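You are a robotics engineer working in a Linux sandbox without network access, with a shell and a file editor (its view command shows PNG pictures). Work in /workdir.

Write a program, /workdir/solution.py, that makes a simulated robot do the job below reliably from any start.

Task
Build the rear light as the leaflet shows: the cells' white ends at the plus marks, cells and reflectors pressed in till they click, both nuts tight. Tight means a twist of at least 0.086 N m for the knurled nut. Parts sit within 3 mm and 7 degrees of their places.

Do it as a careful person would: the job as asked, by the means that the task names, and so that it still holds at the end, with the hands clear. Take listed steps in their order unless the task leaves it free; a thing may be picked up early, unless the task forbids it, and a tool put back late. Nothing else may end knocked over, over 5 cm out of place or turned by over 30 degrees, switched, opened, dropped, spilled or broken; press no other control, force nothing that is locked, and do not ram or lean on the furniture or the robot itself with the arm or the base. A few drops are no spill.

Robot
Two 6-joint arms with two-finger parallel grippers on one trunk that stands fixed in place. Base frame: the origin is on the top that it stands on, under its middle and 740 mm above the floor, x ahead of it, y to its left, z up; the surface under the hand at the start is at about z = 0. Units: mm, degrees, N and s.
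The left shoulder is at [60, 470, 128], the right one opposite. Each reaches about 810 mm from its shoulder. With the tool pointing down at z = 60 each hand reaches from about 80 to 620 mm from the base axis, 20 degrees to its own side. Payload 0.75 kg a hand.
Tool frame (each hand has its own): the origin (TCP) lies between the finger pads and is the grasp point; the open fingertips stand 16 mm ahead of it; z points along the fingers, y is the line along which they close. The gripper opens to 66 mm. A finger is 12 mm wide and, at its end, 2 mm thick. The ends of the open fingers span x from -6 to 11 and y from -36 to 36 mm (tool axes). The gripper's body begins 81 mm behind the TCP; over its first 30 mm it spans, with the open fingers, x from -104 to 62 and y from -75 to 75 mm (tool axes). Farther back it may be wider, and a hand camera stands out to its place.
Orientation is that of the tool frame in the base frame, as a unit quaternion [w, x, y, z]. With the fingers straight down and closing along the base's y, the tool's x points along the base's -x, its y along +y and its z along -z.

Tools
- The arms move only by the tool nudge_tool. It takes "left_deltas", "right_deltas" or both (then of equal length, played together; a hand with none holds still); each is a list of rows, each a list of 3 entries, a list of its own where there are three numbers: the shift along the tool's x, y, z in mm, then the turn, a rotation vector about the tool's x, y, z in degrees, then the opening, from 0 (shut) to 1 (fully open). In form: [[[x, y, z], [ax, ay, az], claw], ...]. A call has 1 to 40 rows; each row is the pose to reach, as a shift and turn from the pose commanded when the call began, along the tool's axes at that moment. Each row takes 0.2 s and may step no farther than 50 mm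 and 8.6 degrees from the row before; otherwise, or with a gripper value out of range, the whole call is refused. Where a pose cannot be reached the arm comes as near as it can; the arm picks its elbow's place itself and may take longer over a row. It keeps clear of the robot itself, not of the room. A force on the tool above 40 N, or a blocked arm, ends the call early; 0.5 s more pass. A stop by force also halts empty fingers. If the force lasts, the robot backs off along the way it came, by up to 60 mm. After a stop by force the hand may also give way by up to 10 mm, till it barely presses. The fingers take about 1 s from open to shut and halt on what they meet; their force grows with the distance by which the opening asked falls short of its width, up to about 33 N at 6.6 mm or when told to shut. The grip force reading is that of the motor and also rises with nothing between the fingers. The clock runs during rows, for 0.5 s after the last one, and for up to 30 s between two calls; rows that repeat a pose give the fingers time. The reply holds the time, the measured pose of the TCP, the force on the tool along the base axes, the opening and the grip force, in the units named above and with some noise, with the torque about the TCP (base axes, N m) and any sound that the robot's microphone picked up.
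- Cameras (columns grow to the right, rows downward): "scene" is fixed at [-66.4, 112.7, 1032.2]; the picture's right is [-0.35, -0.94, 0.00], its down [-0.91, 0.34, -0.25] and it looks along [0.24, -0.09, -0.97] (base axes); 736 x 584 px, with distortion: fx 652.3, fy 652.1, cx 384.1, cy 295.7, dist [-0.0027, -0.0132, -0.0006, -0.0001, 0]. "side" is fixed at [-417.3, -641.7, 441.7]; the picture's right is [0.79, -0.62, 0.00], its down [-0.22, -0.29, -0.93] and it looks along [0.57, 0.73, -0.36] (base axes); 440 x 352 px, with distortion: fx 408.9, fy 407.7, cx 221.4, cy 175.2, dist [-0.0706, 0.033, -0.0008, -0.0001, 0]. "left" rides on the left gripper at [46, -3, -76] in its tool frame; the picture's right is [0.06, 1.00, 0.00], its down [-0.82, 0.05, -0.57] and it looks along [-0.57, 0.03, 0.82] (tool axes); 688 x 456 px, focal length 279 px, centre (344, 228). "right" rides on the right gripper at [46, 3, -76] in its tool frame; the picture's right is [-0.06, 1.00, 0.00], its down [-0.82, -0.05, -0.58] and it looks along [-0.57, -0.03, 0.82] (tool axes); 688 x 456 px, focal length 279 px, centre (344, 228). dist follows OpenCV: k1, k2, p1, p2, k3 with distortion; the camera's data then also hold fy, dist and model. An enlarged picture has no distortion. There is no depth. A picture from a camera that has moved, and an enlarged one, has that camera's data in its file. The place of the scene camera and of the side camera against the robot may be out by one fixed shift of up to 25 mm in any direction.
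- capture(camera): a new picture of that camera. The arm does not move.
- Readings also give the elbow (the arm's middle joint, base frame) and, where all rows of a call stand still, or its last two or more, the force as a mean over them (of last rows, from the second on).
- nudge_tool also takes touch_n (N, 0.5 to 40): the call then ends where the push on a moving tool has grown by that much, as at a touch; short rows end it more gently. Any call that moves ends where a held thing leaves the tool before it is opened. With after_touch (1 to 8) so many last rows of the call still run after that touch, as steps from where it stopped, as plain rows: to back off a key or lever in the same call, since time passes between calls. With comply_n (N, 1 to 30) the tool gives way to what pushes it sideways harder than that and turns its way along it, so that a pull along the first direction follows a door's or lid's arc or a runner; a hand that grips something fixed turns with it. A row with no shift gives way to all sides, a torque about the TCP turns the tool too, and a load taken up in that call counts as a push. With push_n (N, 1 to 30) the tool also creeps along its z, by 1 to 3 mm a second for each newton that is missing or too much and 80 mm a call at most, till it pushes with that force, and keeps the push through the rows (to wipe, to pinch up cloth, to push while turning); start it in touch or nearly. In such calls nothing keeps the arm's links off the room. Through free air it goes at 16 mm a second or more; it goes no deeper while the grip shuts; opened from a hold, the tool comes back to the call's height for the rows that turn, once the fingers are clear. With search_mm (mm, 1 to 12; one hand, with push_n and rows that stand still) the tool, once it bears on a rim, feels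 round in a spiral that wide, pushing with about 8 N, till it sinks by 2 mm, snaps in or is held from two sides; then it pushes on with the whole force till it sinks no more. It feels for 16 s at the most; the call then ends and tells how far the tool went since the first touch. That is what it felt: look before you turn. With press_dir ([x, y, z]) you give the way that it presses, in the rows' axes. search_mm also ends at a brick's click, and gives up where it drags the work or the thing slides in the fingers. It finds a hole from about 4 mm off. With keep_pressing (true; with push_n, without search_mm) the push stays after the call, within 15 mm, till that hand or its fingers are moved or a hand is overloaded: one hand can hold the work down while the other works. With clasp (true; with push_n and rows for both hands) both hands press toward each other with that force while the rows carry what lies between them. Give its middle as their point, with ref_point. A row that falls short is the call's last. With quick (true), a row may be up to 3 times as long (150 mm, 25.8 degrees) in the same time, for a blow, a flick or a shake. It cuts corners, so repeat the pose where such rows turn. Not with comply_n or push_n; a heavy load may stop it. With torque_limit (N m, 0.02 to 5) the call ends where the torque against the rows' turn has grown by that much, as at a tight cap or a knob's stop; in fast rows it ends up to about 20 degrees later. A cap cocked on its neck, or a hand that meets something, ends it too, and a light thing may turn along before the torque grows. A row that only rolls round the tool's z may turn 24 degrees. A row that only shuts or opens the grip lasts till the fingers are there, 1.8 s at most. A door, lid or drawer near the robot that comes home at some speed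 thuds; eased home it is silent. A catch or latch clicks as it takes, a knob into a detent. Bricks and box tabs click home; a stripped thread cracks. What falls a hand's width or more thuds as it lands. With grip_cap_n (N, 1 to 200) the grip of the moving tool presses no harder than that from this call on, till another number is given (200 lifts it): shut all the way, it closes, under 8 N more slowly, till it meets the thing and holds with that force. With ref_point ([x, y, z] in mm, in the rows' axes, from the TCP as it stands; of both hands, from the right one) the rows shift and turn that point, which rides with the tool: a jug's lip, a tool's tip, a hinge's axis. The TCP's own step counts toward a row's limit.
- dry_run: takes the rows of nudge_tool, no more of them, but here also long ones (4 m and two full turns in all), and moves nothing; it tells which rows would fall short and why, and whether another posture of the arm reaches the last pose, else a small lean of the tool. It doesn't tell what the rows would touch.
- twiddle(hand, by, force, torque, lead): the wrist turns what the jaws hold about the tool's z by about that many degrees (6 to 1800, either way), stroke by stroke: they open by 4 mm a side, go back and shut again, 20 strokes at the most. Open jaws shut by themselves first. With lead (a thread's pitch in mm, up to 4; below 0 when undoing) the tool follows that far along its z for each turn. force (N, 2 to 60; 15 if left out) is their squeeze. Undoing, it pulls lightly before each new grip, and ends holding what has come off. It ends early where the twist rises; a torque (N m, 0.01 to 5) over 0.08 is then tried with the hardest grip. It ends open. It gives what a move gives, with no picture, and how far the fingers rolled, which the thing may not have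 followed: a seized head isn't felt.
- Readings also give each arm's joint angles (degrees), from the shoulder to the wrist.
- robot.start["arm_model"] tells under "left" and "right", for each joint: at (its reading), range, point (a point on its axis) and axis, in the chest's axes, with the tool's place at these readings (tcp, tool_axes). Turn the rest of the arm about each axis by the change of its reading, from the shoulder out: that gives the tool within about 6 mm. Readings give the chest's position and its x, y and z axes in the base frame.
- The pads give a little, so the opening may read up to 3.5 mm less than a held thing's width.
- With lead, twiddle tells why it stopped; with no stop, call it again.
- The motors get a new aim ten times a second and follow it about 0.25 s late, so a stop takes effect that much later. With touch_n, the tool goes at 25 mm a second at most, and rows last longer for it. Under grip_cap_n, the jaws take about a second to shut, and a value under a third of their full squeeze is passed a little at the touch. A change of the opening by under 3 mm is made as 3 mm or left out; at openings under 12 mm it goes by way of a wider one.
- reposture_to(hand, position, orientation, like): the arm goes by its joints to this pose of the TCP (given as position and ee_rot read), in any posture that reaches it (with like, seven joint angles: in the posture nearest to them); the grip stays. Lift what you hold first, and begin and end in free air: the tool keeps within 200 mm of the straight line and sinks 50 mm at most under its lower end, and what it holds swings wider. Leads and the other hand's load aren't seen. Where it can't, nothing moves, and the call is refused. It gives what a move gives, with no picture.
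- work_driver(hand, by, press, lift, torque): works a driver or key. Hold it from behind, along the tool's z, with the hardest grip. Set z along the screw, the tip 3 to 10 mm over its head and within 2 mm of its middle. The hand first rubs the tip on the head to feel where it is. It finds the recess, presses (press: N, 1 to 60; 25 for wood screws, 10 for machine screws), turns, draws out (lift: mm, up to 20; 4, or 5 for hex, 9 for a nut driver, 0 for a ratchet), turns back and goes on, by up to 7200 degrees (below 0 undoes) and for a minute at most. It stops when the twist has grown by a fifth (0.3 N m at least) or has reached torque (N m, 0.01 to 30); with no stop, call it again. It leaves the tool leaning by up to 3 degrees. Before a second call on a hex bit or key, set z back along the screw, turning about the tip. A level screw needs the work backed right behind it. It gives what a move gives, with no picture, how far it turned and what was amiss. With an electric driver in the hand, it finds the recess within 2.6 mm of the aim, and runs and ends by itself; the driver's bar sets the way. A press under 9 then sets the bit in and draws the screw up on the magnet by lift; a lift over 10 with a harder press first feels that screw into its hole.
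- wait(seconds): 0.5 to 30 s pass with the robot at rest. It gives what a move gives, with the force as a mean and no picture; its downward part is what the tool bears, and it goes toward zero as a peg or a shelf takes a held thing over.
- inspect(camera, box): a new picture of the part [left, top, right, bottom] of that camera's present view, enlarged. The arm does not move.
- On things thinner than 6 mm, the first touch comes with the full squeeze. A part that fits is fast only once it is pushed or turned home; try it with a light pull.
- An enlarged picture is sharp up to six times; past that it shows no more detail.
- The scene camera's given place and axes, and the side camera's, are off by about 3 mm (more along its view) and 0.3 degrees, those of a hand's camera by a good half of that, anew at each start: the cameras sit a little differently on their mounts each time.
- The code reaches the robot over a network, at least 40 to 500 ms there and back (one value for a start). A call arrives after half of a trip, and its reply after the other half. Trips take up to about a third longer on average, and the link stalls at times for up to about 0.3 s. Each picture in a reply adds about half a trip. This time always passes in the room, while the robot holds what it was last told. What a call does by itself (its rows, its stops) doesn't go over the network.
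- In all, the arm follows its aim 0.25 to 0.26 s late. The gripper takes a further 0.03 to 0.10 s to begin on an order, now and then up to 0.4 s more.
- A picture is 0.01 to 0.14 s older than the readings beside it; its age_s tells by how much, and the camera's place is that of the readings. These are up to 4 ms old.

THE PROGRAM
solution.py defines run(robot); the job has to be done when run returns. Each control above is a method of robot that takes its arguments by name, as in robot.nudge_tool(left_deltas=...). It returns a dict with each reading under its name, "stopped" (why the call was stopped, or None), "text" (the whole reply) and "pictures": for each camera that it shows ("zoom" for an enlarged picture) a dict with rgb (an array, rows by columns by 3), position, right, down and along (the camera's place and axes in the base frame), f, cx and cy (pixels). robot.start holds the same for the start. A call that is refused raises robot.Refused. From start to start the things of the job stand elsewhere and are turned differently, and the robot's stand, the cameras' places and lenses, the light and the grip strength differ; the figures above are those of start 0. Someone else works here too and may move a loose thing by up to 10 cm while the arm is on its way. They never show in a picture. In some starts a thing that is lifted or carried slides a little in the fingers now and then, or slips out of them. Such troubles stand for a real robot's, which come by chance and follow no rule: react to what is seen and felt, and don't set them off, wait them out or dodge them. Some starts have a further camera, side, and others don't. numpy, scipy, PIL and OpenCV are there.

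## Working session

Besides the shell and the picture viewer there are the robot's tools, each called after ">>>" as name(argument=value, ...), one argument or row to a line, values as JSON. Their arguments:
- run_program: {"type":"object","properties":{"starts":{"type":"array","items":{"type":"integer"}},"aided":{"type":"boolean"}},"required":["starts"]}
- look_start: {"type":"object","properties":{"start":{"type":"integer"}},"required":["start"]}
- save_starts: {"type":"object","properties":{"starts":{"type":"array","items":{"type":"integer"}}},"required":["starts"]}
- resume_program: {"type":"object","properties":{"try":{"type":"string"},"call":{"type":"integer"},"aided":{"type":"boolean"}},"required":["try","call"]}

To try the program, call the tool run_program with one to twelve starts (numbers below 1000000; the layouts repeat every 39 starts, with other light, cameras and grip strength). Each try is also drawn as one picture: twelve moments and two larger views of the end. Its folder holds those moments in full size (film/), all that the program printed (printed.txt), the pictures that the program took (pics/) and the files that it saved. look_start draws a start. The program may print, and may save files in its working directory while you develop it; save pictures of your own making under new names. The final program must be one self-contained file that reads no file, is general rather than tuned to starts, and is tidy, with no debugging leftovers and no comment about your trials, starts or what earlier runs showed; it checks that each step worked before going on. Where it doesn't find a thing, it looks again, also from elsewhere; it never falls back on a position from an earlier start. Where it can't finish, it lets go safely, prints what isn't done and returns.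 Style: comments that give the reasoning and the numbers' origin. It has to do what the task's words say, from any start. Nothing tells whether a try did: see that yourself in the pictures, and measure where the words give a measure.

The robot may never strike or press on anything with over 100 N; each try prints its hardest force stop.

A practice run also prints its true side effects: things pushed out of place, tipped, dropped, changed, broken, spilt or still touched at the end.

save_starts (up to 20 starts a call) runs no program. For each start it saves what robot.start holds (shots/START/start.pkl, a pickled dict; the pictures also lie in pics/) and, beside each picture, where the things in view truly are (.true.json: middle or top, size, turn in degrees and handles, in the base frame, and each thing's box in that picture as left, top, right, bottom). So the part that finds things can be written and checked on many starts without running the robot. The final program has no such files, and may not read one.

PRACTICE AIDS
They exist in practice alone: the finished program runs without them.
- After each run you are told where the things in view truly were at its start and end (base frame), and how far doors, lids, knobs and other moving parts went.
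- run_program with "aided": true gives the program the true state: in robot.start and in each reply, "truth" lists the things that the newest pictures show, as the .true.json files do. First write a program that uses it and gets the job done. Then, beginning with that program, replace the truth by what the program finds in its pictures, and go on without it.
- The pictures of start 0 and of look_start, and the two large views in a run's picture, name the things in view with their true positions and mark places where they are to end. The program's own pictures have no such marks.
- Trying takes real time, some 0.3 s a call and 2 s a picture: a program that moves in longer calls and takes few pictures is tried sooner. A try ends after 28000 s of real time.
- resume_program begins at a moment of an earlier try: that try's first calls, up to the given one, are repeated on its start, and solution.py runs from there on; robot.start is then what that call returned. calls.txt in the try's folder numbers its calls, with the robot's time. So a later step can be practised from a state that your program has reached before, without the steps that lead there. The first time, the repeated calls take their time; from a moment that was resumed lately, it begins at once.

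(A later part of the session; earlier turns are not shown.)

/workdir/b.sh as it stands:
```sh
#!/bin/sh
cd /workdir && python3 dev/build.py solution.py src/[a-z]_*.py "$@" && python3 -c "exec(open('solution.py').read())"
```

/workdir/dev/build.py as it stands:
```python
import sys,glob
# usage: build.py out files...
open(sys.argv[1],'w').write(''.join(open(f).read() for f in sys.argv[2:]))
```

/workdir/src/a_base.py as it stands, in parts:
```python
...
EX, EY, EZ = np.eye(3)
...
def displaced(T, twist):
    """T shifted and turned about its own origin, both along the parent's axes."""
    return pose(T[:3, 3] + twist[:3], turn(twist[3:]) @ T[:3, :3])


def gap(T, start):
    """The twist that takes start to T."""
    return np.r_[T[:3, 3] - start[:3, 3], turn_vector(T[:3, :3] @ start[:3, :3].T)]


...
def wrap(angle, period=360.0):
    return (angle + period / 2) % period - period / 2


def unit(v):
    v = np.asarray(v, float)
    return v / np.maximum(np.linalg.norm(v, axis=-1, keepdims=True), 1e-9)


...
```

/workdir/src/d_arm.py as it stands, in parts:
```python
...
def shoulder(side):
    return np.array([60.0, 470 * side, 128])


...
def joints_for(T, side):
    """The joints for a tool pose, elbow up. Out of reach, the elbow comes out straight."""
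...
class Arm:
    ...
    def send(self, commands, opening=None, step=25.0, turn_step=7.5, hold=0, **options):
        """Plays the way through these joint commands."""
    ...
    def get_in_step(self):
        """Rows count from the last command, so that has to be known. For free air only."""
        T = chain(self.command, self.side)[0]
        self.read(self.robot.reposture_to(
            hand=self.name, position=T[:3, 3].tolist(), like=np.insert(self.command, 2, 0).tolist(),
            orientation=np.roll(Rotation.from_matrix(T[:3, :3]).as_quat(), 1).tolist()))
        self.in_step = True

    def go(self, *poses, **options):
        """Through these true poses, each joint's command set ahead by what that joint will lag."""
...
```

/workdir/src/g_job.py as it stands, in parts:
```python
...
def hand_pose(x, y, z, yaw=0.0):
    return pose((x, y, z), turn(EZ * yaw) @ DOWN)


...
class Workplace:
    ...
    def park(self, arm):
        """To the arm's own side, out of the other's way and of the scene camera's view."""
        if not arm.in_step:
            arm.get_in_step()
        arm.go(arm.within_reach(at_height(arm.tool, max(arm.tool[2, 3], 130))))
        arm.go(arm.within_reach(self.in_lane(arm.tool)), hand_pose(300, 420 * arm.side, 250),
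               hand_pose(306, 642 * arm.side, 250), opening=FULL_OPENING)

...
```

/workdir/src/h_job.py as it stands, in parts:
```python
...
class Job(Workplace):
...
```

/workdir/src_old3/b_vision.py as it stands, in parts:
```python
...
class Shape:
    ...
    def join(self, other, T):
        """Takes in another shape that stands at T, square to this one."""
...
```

>>> run_program(
  starts=[55],
)

```text
start 55: the program ran to its end; ended at 94 s after 89 calls; force stops 0; side effects: none; picture: runs/030_start55/film.png
truly, at the start (base frame, mm): diode board middle [421.0, -77.0, 7.0], turned -156.0 degrees; mirror cup middle [233.0, -42.0, 5.0], turned 125.0 degrees; light cover middle [347.0, -212.0, 11.0], turned 165.0 degrees; battery cell middle [171.0, 202.0, 7.0], turned 13.0 degrees; prism reflector middle [311.0, -297.0, 5.0], turned -95.0 degrees; knurled nut middle [197.0, -181.0, 6.0], turned 104.0 degrees; battery cell middle [407.0, 52.0, 7.0], turned 121.0 degrees; prism reflector middle [328.0, -431.0, 5.0], turned 178.0 degrees; knurled nut middle [75.0, -214.0, 6.0], turned 58.0 degrees; rear light leaflet middle [597.0, -25.0, 133.0], turned -99.0 degrees
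truly, at the end (base frame, mm): diode board middle [421.0, -77.0, 7.0], turned -156.0 degrees; mirror cup middle [233.0, -42.0, 5.0], turned 125.0 degrees; light cover middle [347.0, -212.0, 11.0], turned 165.0 degrees; battery cell middle [171.0, 202.0, 7.0], turned 13.0 degrees; prism reflector middle [311.0, -297.0, 5.0], turned -95.0 degrees; knurled nut middle [197.0, -181.0, 6.0], turned 104.0 degrees; battery cell middle [407.0, 52.0, 7.0], turned 121.0 degrees; prism reflector middle [328.0, -431.0, 5.0], turned 178.0 degrees; knurled nut middle [75.0, -214.0, 6.0], turned 58.0 degrees; rear light leaflet middle [597.0, -25.0, 133.0], turned -99.0 degrees
] F [  7.4 -17.8   3.4] M [0.17, 0.18, 0.03]
   tiny 79.6 [-1.17 -0.34 30.   -0.09 -0.03] dq [-0.01  2.14 -0.53  0.21  0.72  0.15] F [  8.3 -20.    3.2] M [0.18, 0.19, 0.06]
   tiny 80.4 [-1.27 -0.25 28.7  -0.05 -0.01] dq [-0.01  2.16 -0.37  0.21  0.6   0.15] F [  8.8 -18.4   2.1] M [0.19, 0.19, 0.02]
   tiny 81.2 [-1.28 -0.23 28.79 -0.07 -0.02] dq [-0.01  2.13 -0.39  0.21  0.62  0.05] F [  5.7 -13.5   0.7] M [0.1, 0.16, 0.03]
   tiny 82.1 [-1.27 -0.14 28.89 -0.06 -0.01] dq [-0.01  2.12 -0.44  0.21  0.69  0.05] F [  5.7 -13.2   0.9] M [0.03, 0.13, 0.04]
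   tiny 82.9 [-1.31 -0.13 29.01 -0.07 -0.05] dq [ 0.    2.09 -0.48  0.18  0.74  0.05] F [ 2.8 -6.1 -0.8] M [0.11, 0.1, 0.02]
   tiny 83.7 [-1.31 -0.32 29.21 -0.12 -0.07] dq [ 0.01  2.09 -0.57  0.18  0.77  0.05] F [ 3.9 -8.5  0.8] M [0.2, 0.16, 0.02]
   tiny 84.6 [-0.99 -0.74 28.7  -0.23 -0.22] dq [ 0.03  2.08 -0.51  0.09  0.56  0.05] F [  7.9 -16.7   2.5] M [0.2, 0.2, 0.01]
   tiny 85.4 [-1.1  -0.62 28.4  -0.2  -0.2 ] dq [ 0.03  2.07 -0.5   0.09  0.6   0.05] F [  7.2 -16.9   3.3] M [0.18, 0.19, -0.03]
   tiny 86.2 [-1.09 -0.75 28.4  -0.24 -0.22] dq [ 0.04  2.06 -0.53  0.09  0.59  0.05] F [  6.3 -12.9   2.3] M [0.21, 0.17, -0.01]
   tiny 87.0 [-1.18 -0.75 28.39 -0.24 -0.22] dq [ 0.05  2.06 -0.59  0.1   0.66  0.04] F [  5.9 -13.    2.9] M [0.19, 0.19, 0.01]
   tiny 87.8 [-1.19 -0.63 26.79 -0.23 -0.22] dq [ 0.04  2.03 -0.3   0.09  0.39  0.04] F [  8.1 -18.4   4. ] M [0.19, 0.18, 0.02]
   tiny 88.6 [-1.3  -0.6  26.78 -0.24 -0.22] dq [ 0.05  2.01 -0.3   0.1   0.42  0.04] F [  7.  -17.1   3.2] M [0.22, 0.18, -0.02]
   tiny 89.4 [-1.2  -0.8  26.8  -0.32 -0.25] dq [ 0.05  1.99 -0.33  0.1   0.37  0.04] F [  5.5 -14.    2.7] M [0.16, 0.18, -0.03]
   tiny 90.2 [-1.2  -0.8  26.9  -0.33 -0.25] dq [ 0.05  1.98 -0.39  0.1   0.43  0.04] F [  4.9 -11.5   2.3] M [0.1, 0.11, 0.01]
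   tiny 91.0 [-1.18 -0.75 26.89 -0.35 -0.26] dq [ 0.05  1.95 -0.4   0.1   0.46  0.04] F [  5.3 -11.2   1.9] M [0.14, 0.17, 0.0]
   tiny 91.9 [-1.18 -0.75 26.99 -0.36 -0.27] dq [ 0.05  1.95 -0.47  0.1   0.52  0.04] F [  4.  -10.6   2.3] M [0.1, 0.14, -0.01]
   tiny 92.7 [-1.18 -0.76 27.08 -0.36 -0.27] dq [ 0.05  1.94 -0.53  0.1   0.58  0.04] F [ 3.8 -9.   0.4] M [0.12, 0.15, 0.01]
   tiny 93.5 [-1.19 -0.64 27.07 -0.36 -0.27] dq [ 0.04  1.91 -0.53  0.09  0.61  0.04] F [ 2.3 -3.7  0.5] M [0.12, 0.13, 0.02]
   tiny 94.3 [-1.19 -0.64 27.17 -0.37 -0.27] dq [ 0.04  1.9  -0.6   0.09  0.67  0.04] F [ 1.6 -4.1  0.6] M [0.11, 0.13, 0.01]
every row is in reach
```

```bash
cd /workdir && cut -c1-170 runs/030_start55/printed.txt
```

```text
   start 10.6 [-0.78 -0.64 30.69 -0.06 -0.02] dq [-0.05  2.01  0.02  0.01  0.22  0.25] F [  9.7 -20.6   2.8] M [0.17, 0.19, 0.03]
   zero 11.4 [-0.78 -0.55 30.68 -0.04 -0.02] dq [-0.05  2.    0.03  0.01  0.23  0.25] F [  9.08 -20.97   3.05] M [0.2, 0.18, -0.03]
   zero 12.2 [-0.87 -0.56 30.78 -0.04 -0.01] dq [-0.04  1.99  0.03  0.01  0.24  0.25] F [  9.01 -20.18   2.47] M [0.16, 0.15, -0.03]
   zero 13.1 [-0.91 -0.44 30.89 -0.05 -0.05] dq [-0.03  1.93  0.11 -0.02  0.2   0.25] F [  8.43 -19.44   2.53] M [0.15, 0.18, -0.04]
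   zero 13.9 [-1.01 -0.44 30.99 -0.05 -0.05] dq [-0.02  1.92  0.11 -0.02  0.21  0.25] F [  8.   -18.47   2.18] M [0.17, 0.16, -0.01]
   zero 14.7 [-1.   -0.35 31.09 -0.04 -0.05] dq [-0.03  1.91  0.12 -0.02  0.22  0.25] F [  7.84 -17.7    2.24] M [0.14, 0.16, 0.06]
   zero 15.5 [-1.2  -0.54 31.28 -0.08 -0.06] dq [-0.    1.9   0.1  -0.01  0.21  0.25] F [  7.5  -16.89   2.03] M [0.12, 0.15, 0.0]
   zero 16.3 [-1.3  -0.53 31.41 -0.1  -0.06] dq [ 0.01  1.87  0.13 -0.01  0.2   0.25] F [  7.4  -15.99   1.71] M [0.15, 0.18, -0.01]
   zero 17.1 [-1.31 -0.5  31.49 -0.12 -0.07] dq [ 0.01  1.83  0.17 -0.01  0.16  0.25] F [  6.56 -16.05   1.52] M [0.11, 0.19, 0.01]
   zero 17.9 [-1.41 -0.42 31.59 -0.11 -0.06] dq [ 0.01  1.82  0.19 -0.01  0.18  0.25] F [  6.62 -15.32   1.66] M [0.1, 0.16, 0.02]
   zero 18.7 [-1.38 -0.46 31.68 -0.11 -0.16] dq [ 0.04  1.79  0.22 -0.1   0.14  0.25] F [  6.48 -14.54   1.41] M [0.1, 0.14, 0.01]
   wait 19.8 [-1.29 -0.44 31.8  -0.14 -0.17] dq [ 0.04  1.76  0.24 -0.1   0.11  0.25] F [  5.93 -13.81   1.35] M [0.09, 0.12, 0.0]
   wait 20.9 [-1.38 -0.44 32.   -0.15 -0.17] dq [ 0.04  1.74  0.24 -0.1   0.12  0.25] F [  5.85 -12.83   1.05] M [0.07, 0.11, -0.03]
   wait 22.0 [-1.38 -0.36 32.09 -0.14 -0.17] dq [ 0.04  1.73  0.25 -0.1   0.14  0.25] F [  5.31 -11.98   0.83] M [0.07, 0.1, 0.0]
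   wait 23.1 [-1.38 -0.36 32.29 -0.16 -0.18] dq [ 0.04  1.71  0.24 -0.1   0.14  0.25] F [  5.19 -11.66   0.99] M [0.08, 0.12, -0.01]
   wait 24.2 [-1.49 -0.32 32.6  -0.2  -0.2 ] dq [ 0.05  1.64  0.31 -0.09  0.09  0.25] F [  5.04 -11.44   0.71] M [0.07, 0.14, -0.02]
   wait 25.3 [-1.49 -0.32 32.69 -0.21 -0.2 ] dq [ 0.05  1.63  0.31 -0.09  0.1   0.25] F [  4.79 -10.52   0.51] M [0.05, 0.11, -0.03]
   wait 26.5 [-1.49 -0.33 32.89 -0.23 -0.21] dq [ 0.05  1.61  0.3  -0.09  0.1   0.25] F [  4.49 -10.06   0.23] M [0.02, 0.09, -0.01]
   wait 27.6 [-1.58 -0.33 33.08 -0.24 -0.21] dq [ 0.06  1.59  0.3  -0.09  0.11  0.25] F [ 4.31 -9.62  0.68] M [0.04, 0.12, -0.02]
   repo 28.4 [-1.38 -0.64 30.98 -0.33 -0.25] dq [ 0.05  1.63  0.06 -0.09  0.22  0.25] F [  7.  -16.1   3.3] M [0.2, 0.16, 0.04]
   repo 29.2 [-1.09 -1.33 29.48 -0.53 -0.33] dq [ 0.05  1.66 -0.27 -0.09  0.31  0.25] F [  6.4 -14.6   3.9] M [0.19, 0.14, -0.01]
   repo 30.1 [-1.57 -0.86 24.58 -0.37 -0.26] dq [ 0.07  1.68  0.06 -0.08  0.13  0.25] F [  5.9 -14.8   2.9] M [0.23, 0.13, 0.01]
   repo 30.9 [-1.37 -0.75 21.78 -0.36 -0.26] dq [ 0.05  1.7  -0.03 -0.09  0.2   0.25] F [  6.5 -16.2   3.1] M [0.19, 0.15, 0.03]
   repo 31.7 [-1.38 -0.94 19.67 -0.45 -0.29] dq [ 0.06  1.68 -0.15 -0.09  0.26  0.25] F [  6.5 -15.7   3.1] M [0.21, 0.13, 0.02]
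   repo 32.5 [-1.59 -0.71 16.17 -0.41 -0.27] dq [ 0.07  1.67 -0.04 -0.09  0.2   0.25] F [  7.2 -15.3   2.4] M [0.19, 0.15, 0.01]
   repo 33.3 [-1.67 -0.56 13.17 -0.39 -0.26] dq [ 0.07  1.66 -0.03 -0.09  0.22  0.25] F [  6.5 -15.    1.9] M [0.21, 0.1, 0.0]
   repo 34.2 [-1.78 -0.32  9.77 -0.38 -0.26] dq [ 0.07  1.64  0.09 -0.08  0.13  0.25] F [  7.2 -15.8   3. ] M [0.18, 0.12, 0.0]
   repo 35.0 [-1.69 -0.11  6.8  -0.41 -0.28] dq [ 0.06  1.58  0.18 -0.09  0.06  0.25] F [  7.3 -13.8   2.4] M [0.18, 0.14, -0.02]
   repo 35.8 [-2.08  0.18  3.81 -0.34 -0.24] dq [ 0.08  1.57  0.21 -0.08  0.13  0.25] F [  6.8 -16.4   1.9] M [0.24, 0.12, 0.03]
time: 35.8
left_position: [267.9, -19.8, 103.8]
left_ee_rot: [0.004, 0.502, 0.865, -0.002]
left_ft_force: [6.8, -16.4, 1.9]
left_torque: [0.24, 0.12, 0.03]
left_opening: 66.0
left_gripper_force: 0.1
left_joint angles: [67.0, 37.9, 0.0, 56.7, -0.1, 84.9, 6.8]
left_elbow: [150.1, 256.9, 328.1]
right_position: [307.2, -647.4, 253.5]
right_ee_rot: [0.006, -0.001, 1.0, -0.001]
right_ft_force: [-0.5, 0.9, -0.6]
right_torque: [0.03, 0.0, 0.0]
right_opening: 66.0
right_gripper_force: 0.0
right_joint angles: [-35.9, -10.7, 0.0, 97.1, 0.3, 93.1, -36.0]
right_elbow: [61.9, -472.0, 434.1]
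chest position: [-0.1, 0.1, 128.1]
chest axes: [[1.0, 0.0, 0.0], [0.0, 1.0, 0.0], [0.0, 0.0, 1.0]]
   start 37.4 [ 0.01 -1.25 32.7  -0.33  0.07] dq [ 0.13  2.08 -0.63 -0.01  0.52  0.05] F [  5.4 -12.5   3.3] M [0.27, 0.01, 0.02]
   sink 38.2 [ 0.62 -1.14 30.8  -0.37  0.06] dq [ 0.06  2.11 -0.88  0.    0.71  0.05] F [  6.1 -15.7   2.5] M [0.29, 0.03, -0.03]
   sink 39.0 [ 0.41 -0.72 25.89 -0.25  0.11] dq [ 0.06  2.11 -0.53  0.01  0.48  0.05] F [  6.1 -15.8   3.4] M [0.29, 0.02, 0.01]
   sink 39.9 [ 0.81 -0.75 24.89 -0.31  0.08] dq [ 0.03  2.12 -0.92 -0.01  0.79 -0.05] F [  6.1 -13.8   2.6] M [0.25, -0.02, 0.02]
   sink 40.7 [ 0.8  -0.43 20.3  -0.2   0.12] dq [ 0.02  2.17 -0.71 -0.01  0.65 -0.04] F [  7.7 -17.2   2.7] M [0.25, -0.04, 0.01]
   sink 41.5 [ 0.89 -0.51 17.4  -0.26  0.09] dq [ 0.01  2.16 -0.71 -0.01  0.6  -0.04] F [  6.5 -15.2   3.2] M [0.29, -0.02, 0.02]
   sink 42.3 [ 0.9  -0.93 15.   -0.38  0.05] dq [ 0.03  2.17 -0.84 -0.01  0.59 -0.04] F [  6.7 -14.8   2.5] M [0.25, 0.01, 0.04]
   sink 43.1 [ 1.03 -0.24 11.99 -0.28  0.11] dq [-0.02  2.13 -0.77  0.01  0.67 -0.04] F [  5.1 -14.2   1.8] M [0.26, -0.02, 0.02]
   sink 43.9 [ 1.41 -0.7  11.   -0.43  0.04] dq [-0.04  2.12 -1.14  0.01  0.88 -0.04] F [  5.3 -13.2   2.5] M [0.28, 0.02, 0.03]
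   sink 44.8 [ 1.53 -0.95  9.18 -0.57 -0.03] dq [-0.04  2.04 -1.23  0.    0.89 -0.13] F [  5.  -12.3   2.4] M [0.29, 0.01, 0.04]
   sink 45.6 [ 1.02 -0.13  3.69 -0.39  0.06] dq [-0.02  2.04 -0.74  0.01  0.61 -0.13] F [  5.9 -14.3   3.1] M [0.24, 0.04, 0.02]
   start 47.8 [ 0.63 -0.73 34.3  -0.32 -0.34] dq [-0.1   1.94 -1.05  0.01  0.8  -0.45] F [  7.3 -15.6   3.6] M [0.25, 0.01, -0.01]
   sink 48.6 [ 0.12 -0.03 28.18 -0.06 -0.12] dq [-0.12  2.02 -0.6   0.11  0.59 -0.45] F [  8.7 -18.4   3.3] M [0.23, 0.01, 0.0]
   sink 49.4 [ 0.12  0.36 24.08  0.03 -0.09] dq [-0.13  2.03 -0.41  0.1   0.49 -0.46] F [  8.5 -20.    2.7] M [0.25, 0.01, 0.01]
   sink 50.2 [-0.29  0.79 19.48  0.15 -0.03] dq [-0.11  2.05 -0.14  0.11  0.33 -0.46] F [  8.4 -19.4   2.7] M [0.26, -0.01, -0.01]
   sink 51.1 [-0.57  1.66 15.3   0.32  0.04] dq [-0.12  2.01  0.16  0.11  0.25 -0.46] F [  8.4 -21.7   2. ] M [0.27, 0.0, 0.0]
   sink 52.0 [-0.28  0.98 12.51  0.12 -0.05] dq [-0.12  2.03  0.08  0.11  0.09 -0.46] F [  8.  -19.7   2.4] M [0.26, 0.03, -0.03]
   sink 52.8 [ 0.03  0.55 11.99 -0.08 -0.14] dq [-0.13  1.96 -0.26  0.1   0.29 -0.46] F [  7.6 -16.5   2.2] M [0.23, 0.01, 0.01]
   sink 53.6 [-0.42  1.39  7.3   0.13 -0.08] dq [-0.11  1.96  0.05  0.07  0.19 -0.47] F [  8.6 -18.2   1.4] M [0.25, 0.02, -0.03]
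   sink 54.4 [-0.71  1.48  4.99  0.11 -0.08] dq [-0.09  1.9   0.03  0.08  0.25 -0.47] F [ 4.4 -9.1 -0.2] M [0.17, -0.01, -0.03]
   sink 55.2 [-0.69  1.25  3.09  0.02 -0.12] dq [-0.08  1.88 -0.13  0.09  0.35 -0.47] F [  7.3 -16.2   2.4] M [0.29, 0.06, -0.01]
   sink 56.0 [-0.41  0.69  1.79 -0.17 -0.2 ] dq [-0.09  1.83 -0.39  0.08  0.43 -0.47] F [  5.8 -14.9   2.6] M [0.27, 0.04, -0.02]
   start 57.6 [-0.37 -0.75 27.69  0.12  0.17] dq [ 0.18  2.27 -0.81 -0.09  0.81  0.05] F [  7.2 -16.7   3.1] M [0.27, 0.01, 0.01]
   sink 59.5 [ 0.11 -0.63 25.41  0.07  0.13] dq [ 0.13  2.26 -0.92 -0.11  0.87 -0.05] F [  7.28 -17.32   3.23] M [0.27, 0.03, 0.02]
   sink 61.3 [-0.28 -0.25 21.59  0.16  0.18] dq [ 0.15  2.23 -0.71 -0.1   0.79 -0.05] F [  7.95 -18.84   2.78] M [0.27, 0.06, 0.02]
   sink 63.1 [-0.29  0.27 16.79  0.25  0.21] dq [ 0.13  2.22 -0.35 -0.11  0.53 -0.05] F [  7.86 -19.24   2.46] M [0.22, 0.04, 0.04]
   sink 64.9 [-0.17 -0.2  15.77  0.04  0.22] dq [ 0.11  2.18 -0.65 -0.02  0.68 -0.04] F [  7.   -16.93   2.57] M [0.22, 0.0, 0.05]
   sink 66.7 [ 0.2  -0.66 14.39 -0.18  0.12] dq [ 0.09  2.11 -0.84 -0.02  0.7  -0.04] F [  5.95 -14.69   2.69] M [0.27, 0.02, 0.0]
   sink 68.5 [-0.   -0.34 11.1  -0.1   0.15] dq [ 0.1   2.11 -0.79 -0.02  0.74 -0.04] F [  6.43 -14.31   2.9 ] M [0.22, 0.01, 0.0]
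   sink 70.3 [ 0.21 -0.76 10.09 -0.25  0.09] dq [ 0.09  2.07 -1.1  -0.02  0.92 -0.04] F [  5.18 -12.76   2.82] M [0.27, 0.04, -0.03]
   sink 72.2 [-0.18  0.09  5.88 -0.11  0.19] dq [ 0.08  2.02 -0.78  0.01  0.82 -0.04] F [  6.15 -14.9    1.92] M [0.26, 0.04, 0.02]
   sink 74.0 [ 0.12 -0.32  4.19 -0.26  0.12] dq [ 0.07  1.99 -0.97  0.01  0.87 -0.03] F [  5.46 -13.18   2.66] M [0.24, 0.05, 0.04]
   sink 75.8 [-0.18  0.56  0.1  -0.14  0.16] dq [ 0.07  1.9  -0.6   0.01  0.73 -0.03] F [  5.82 -13.72   2.31] M [0.2, 0.06, -0.03]
time: 75.8
left_position: [269.8, -19.4, 100.1]
left_ee_rot: [0.001, 0.498, 0.867, -0.002]
left_ft_force: [6.7, -13.7, 2.4]
left_mean force: [5.82, -13.72, 2.31]
left_torque: [0.2, 0.06, -0.03]
left_opening: 66.0
left_gripper_force: 0.0
left_joint angles: [66.7, 38.4, 0.0, 56.5, 0.2, 84.9, 7.0]
left_elbow: [152.0, 256.0, 326.2]
right_position: [307.2, -647.7, 253.3]
right_ee_rot: [0.005, -0.001, 1.0, -0.001]
right_ft_force: [-1.0, 0.2, -0.4]
right_mean force: [-0.35, 0.38, -0.05]
right_torque: [0.03, -0.04, -0.01]
right_opening: 66.0
right_gripper_force: 0.0
right_joint angles: [-35.9, -10.7, 0.0, 97.0, 0.2, 93.1, -36.0]
right_elbow: [61.9, -472.0, 434.1]
left joints allow a turn about the tool's z of: [180.0, -160.0]
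chest position: [-0.1, 0.1, 128.1]
chest axes: [[1.0, 0.0, 0.0], [0.0, 1.0, 0.0], [0.0, 0.0, 1.0]]
   start 78.0 [-0.96 -0.96 31.58 -0.21 -0.08] dq [-0.01  2.19 -0.81  0.21  0.82  0.15] F [  8.2 -17.5   3.7] M [0.17, 0.17, 0.02]
   tiny 78.8 [-1.08 -0.73 31.21 -0.17 -0.06] dq [-0.01  2.18 -0.76  0.21  0.84  0.15] F [  7.4 -17.8   3.4] M [0.17, 0.18, 0.03]
   tiny 79.6 [-1.17 -0.34 30.   -0.09 -0.03] dq [-0.01  2.14 -0.53  0.21  0.72  0.15] F [  8.3 -20.    3.2] M [0.18, 0.19, 0.06]
   tiny 80.4 [-1.27 -0.25 28.7  -0.05 -0.01] dq [-0.01  2.16 -0.37  0.21  0.6   0.15] F [  8.8 -18.4   2.1] M [0.19, 0.19, 0.02]
   tiny 81.2 [-1.28 -0.23 28.79 -0.07 -0.02] dq [-0.01  2.13 -0.39  0.21  0.62  0.05] F [  5.7 -13.5   0.7] M [0.1, 0.16, 0.03]
   tiny 82.1 [-1.27 -0.14 28.89 -0.06 -0.01] dq [-0.01  2.12 -0.44  0.21  0.69  0.05] F [  5.7 -13.2   0.9] M [0.03, 0.13, 0.04]
   tiny 82.9 [-1.31 -0.13 29.01 -0.07 -0.05] dq [ 0.    2.09 -0.48  0.18  0.74  0.05] F [ 2.8 -6.1 -0.8] M [0.11, 0.1, 0.02]
   tiny 83.7 [-1.31 -0.32 29.21 -0.12 -0.07] dq [ 0.01  2.09 -0.57  0.18  0.77  0.05] F [ 3.9 -8.5  0.8] M [0.2, 0.16, 0.02]
   tiny 84.6 [-0.99 -0.74 28.7  -0.23 -0.22] dq [ 0.03  2.08 -0.51  0.09  0.56  0.05] F [  7.9 -16.7   2.5] M [0.2, 0.2, 0.01]
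   tiny 85.4 [-1.1  -0.62 28.4  -0.2  -0.2 ] dq [ 0.03  2.07 -0.5   0.09  0.6   0.05] F [  7.2 -16.9   3.3] M [0.18, 0.19, -0.03]
   tiny 86.2 [-1.09 -0.75 28.4  -0.24 -0.22] dq [ 0.04  2.06 -0.53  0.09  0.59  0.05] F [  6.3 -12.9   2.3] M [0.21, 0.17, -0.01]
   tiny 87.0 [-1.18 -0.75 28.39 -0.24 -0.22] dq [ 0.05  2.06 -0.59  0.1   0.66  0.04] F [  5.9 -13.    2.9] M [0.19, 0.19, 0.01]
   tiny 87.8 [-1.19 -0.63 26.79 -0.23 -0.22] dq [ 0.04  2.03 -0.3   0.09  0.39  0.04] F [  8.1 -18.4   4. ] M [0.19, 0.18, 0.02]
   tiny 88.6 [-1.3  -0.6  26.78 -0.24 -0.22] dq [ 0.05  2.01 -0.3   0.1   0.42  0.04] F [  7.  -17.1   3.2] M [0.22, 0.18, -0.02]
   tiny 89.4 [-1.2  -0.8  26.8  -0.32 -0.25] dq [ 0.05  1.99 -0.33  0.1   0.37  0.04] F [  5.5 -14.    2.7] M [0.16, 0.18, -0.03]
   tiny 90.2 [-1.2  -0.8  26.9  -0.33 -0.25] dq [ 0.05  1.98 -0.39  0.1   0.43  0.04] F [  4.9 -11.5   2.3] M [0.1, 0.11, 0.01]
   tiny 91.0 [-1.18 -0.75 26.89 -0.35 -0.26] dq [ 0.05  1.95 -0.4   0.1   0.46  0.04] F [  5.3 -11.2   1.9] M [0.14, 0.17, 0.0]
   tiny 91.9 [-1.18 -0.75 26.99 -0.36 -0.27] dq [ 0.05  1.95 -0.47  0.1   0.52  0.04] F [  4.  -10.6   2.3] M [0.1, 0.14, -0.01]
   tiny 92.7 [-1.18 -0.76 27.08 -0.36 -0.27] dq [ 0.05  1.94 -0.53  0.1   0.58  0.04] F [ 3.8 -9.   0.4] M [0.12, 0.15, 0.01]
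   tiny 93.5 [-1.19 -0.64 27.07 -0.36 -0.27] dq [ 0.04  1.91 -0.53  0.09  0.61  0.04] F [ 2.3 -3.7  0.5] M [0.12, 0.13, 0.02]
   tiny 94.3 [-1.19 -0.64 27.17 -0.37 -0.27] dq [ 0.04  1.9  -0.6   0.09  0.67  0.04] F [ 1.6 -4.1  0.6] M [0.11, 0.13, 0.01]
every row is in reach
```

```bash
cd /workdir && cat > dev/x8.py <<'E'

def run(robot):
    np.set_printoptions(linewidth=220, suppress=True, precision=2)
    job = Job(robot)
    arm = job.arms[0]; job.park(job.arms[1]); arm.get_in_step()
    T = hand_pose(270, 20, 120, -60)
    way = unit(np.r_[shoulder(1)[:2] - T[:2, 3], 0]) + 0.4 * np.cross(EZ, unit(np.r_[shoulder(1)[:2] - T[:2, 3], 0]))
    for mode, d in (("nudge", 4), ("repo", 4), ("nudge", 1.5), ("repo", 1.5), ("comply", 4), ("touch", 4)):
        arm.go(displaced(T, np.r_[-15 * way, 0, 0, 0])); arm.get_in_step()
        arm.send([joints_for(T, 1)], step=5)
        E = []
        for k in range(1, 31):
            P = displaced(T, np.r_[way * d * k, 0, 0, 0]); q = joints_for(P, 1)
            if mode == "repo": arm.command = q; arm.get_in_step()
            else: arm.send([q], **{"nudge": {}, "comply": dict(comply_n=30), "touch": dict(touch_n=40)}[mode])
            E.append(np.r_[gap(arm.tool, P)[:5], wrap(arm.q - q)])
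        E = np.array(E)
        print("###", mode, d, "t", arm.reply["time"])
        for row in E.T: print("  ", " ".join(f"{v:5.2f}" for v in row), "| sd of steps %.2f" % np.diff(row).std())
E
./b.sh dev/x8.py
```

```text
(no output)
```

>>> run_program(
  starts=[55],
)

```text
start 55: the program ran to its end; ended at 180 s after 202 calls; force stops 0; side effects: none; picture: runs/031_start55/film.png
truly, at the start (base frame, mm): diode board middle [421.0, -77.0, 7.0], turned -156.0 degrees; mirror cup middle [233.0, -42.0, 5.0], turned 125.0 degrees; light cover middle [347.0, -212.0, 11.0], turned 165.0 degrees; battery cell middle [171.0, 202.0, 7.0], turned 13.0 degrees; prism reflector middle [311.0, -297.0, 5.0], turned -95.0 degrees; knurled nut middle [197.0, -181.0, 6.0], turned 104.0 degrees; battery cell middle [407.0, 52.0, 7.0], turned 121.0 degrees; prism reflector middle [328.0, -431.0, 5.0], turned 178.0 degrees; knurled nut middle [75.0, -214.0, 6.0], turned 58.0 degrees; rear light leaflet middle [597.0, -25.0, 133.0], turned -99.0 degrees
truly, at the end (base frame, mm): diode board middle [421.0, -77.0, 7.0], turned -156.0 degrees; mirror cup middle [233.0, -42.0, 5.0], turned 125.0 degrees; light cover middle [347.0, -212.0, 11.0], turned 165.0 degrees; battery cell middle [171.0, 202.0, 7.0], turned 13.0 degrees; prism reflector middle [311.0, -297.0, 5.0], turned -95.0 degrees; knurled nut middle [197.0, -181.0, 6.0], turned 104.0 degrees; battery cell middle [407.0, 52.0, 7.0], turned 121.0 degrees; prism reflector middle [328.0, -431.0, 5.0], turned 178.0 degrees; knurled nut middle [75.0, -214.0, 6.0], turned 58.0 degrees; rear light leaflet middle [597.0, -25.0, 133.0], turned -99.0 degrees
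22  0.25 | sd of steps 0.07
   -0.27 -0.26 -0.25 -0.35 -0.24 -0.35 -0.35 -0.36 -0.27 -0.29 -0.31 -0.33 -0.36 -0.39 -0.33 -0.37 -0.41 -0.36 -0.32 -0.38 -0.44 -0.51 -0.38 -0.46 -0.34 -0.43 -0.43 -0.53 -0.43 -0.45 | sd of steps 0.07
### touch 4 t 179.7
    1.25  1.19  2.14  1.47  0.92  2.16  1.41  1.44  1.56  1.72  1.16  1.41  1.26  1.31  1.53  1.97  2.44  2.17  2.42  3.35  2.30  2.61  2.95  2.30  2.15  1.77  2.22  1.56  2.30  1.23 | sd of steps 0.58
    1.93  0.66  1.53  1.19  0.70  0.55  0.55  2.06  1.87  1.19  0.75  0.58  1.74  1.61  0.67  0.99  0.95  1.21  1.34  0.99 -0.14  0.00  0.56  1.13  0.76  0.92  0.97  1.02  0.68  0.71 | sd of steps 0.60
   -17.80 -18.01 -17.10 -16.51 -16.02 -15.43 -16.21 -16.03 -15.41 -15.42 -16.00 -15.52 -15.80 -15.21 -14.31 -14.21 -13.62 -12.79 -12.92 -12.33 -12.93 -12.11 -11.69 -12.31 -11.62 -11.31 -11.41 -10.12 -9.89 -9.81 | sd of steps 0.52
    1.81  1.92  2.02  2.06  2.05  2.02  1.96  2.02  2.00  1.89  1.97  1.94  1.97  1.96  1.85  1.94  1.90  1.87  1.95  1.80  1.85  1.85  1.91  1.81  1.72  1.84  1.76  1.73  1.78  1.78 | sd of steps 0.07
    0.96  0.99  1.05  1.04  1.02  0.99  0.99  0.98  0.97  0.92  0.94  0.92  0.83  0.83  0.76  0.77  0.79  0.75  0.78  0.70  0.72  0.68  0.69  0.66  0.62  0.62  0.60  0.57  0.59  0.56 | sd of steps 0.03
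   -0.27 -0.19 -0.35 -0.26 -0.17 -0.30 -0.23 -0.30 -0.31 -0.30 -0.21 -0.24 -0.24 -0.25 -0.22 -0.29 -0.36 -0.34 -0.38 -0.48 -0.30 -0.34 -0.41 -0.36 -0.33 -0.28 -0.35 -0.26 -0.35 -0.20 | sd of steps 0.08
    1.92  2.26  2.23  2.23  2.24  2.32  2.25  2.01  2.02  2.07  2.19  2.19  2.00  1.99  2.04  2.07  2.06  1.93  1.99  1.96  2.16  2.11  2.04  1.89  1.84  1.84  1.82  1.68  1.80  1.73 | sd of steps 0.11
    0.26 -0.25 -0.33 -0.42 -0.51 -0.72 -0.43 -0.05 -0.15 -0.21 -0.26 -0.33  0.06 -0.02 -0.24 -0.28 -0.37 -0.30 -0.34 -0.40 -0.54 -0.60 -0.57 -0.19 -0.24 -0.28 -0.21 -0.24 -0.43 -0.33 | sd of steps 0.19
    0.10  0.09  0.10  0.10  0.09  0.08  0.11  0.08  0.09  0.10  0.10  0.10  0.01  0.02  0.00 -0.01  0.02  0.01  0.02 -0.00  0.02 -0.01 -0.01 -0.00  0.01 -0.02 -0.01 -0.02 -0.01 -0.03 | sd of steps 0.02
   -0.13  0.15  0.38  0.50  0.55  0.65  0.37  0.28  0.36  0.24  0.25  0.28  0.08  0.15  0.20  0.30  0.36  0.39  0.45  0.37  0.36  0.47  0.55  0.23  0.22  0.38  0.24  0.39  0.51  0.47 | sd of steps 0.14
   -0.47 -0.46 -0.45 -0.45 -0.34 -0.45 -0.45 -0.46 -0.47 -0.39 -0.31 -0.43 -0.46 -0.49 -0.43 -0.47 -0.51 -0.46 -0.52 -0.68 -0.54 -0.61 -0.58 -0.56 -0.44 -0.43 -0.53 -0.53 -0.53 -0.35 | sd of steps 0.08
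```

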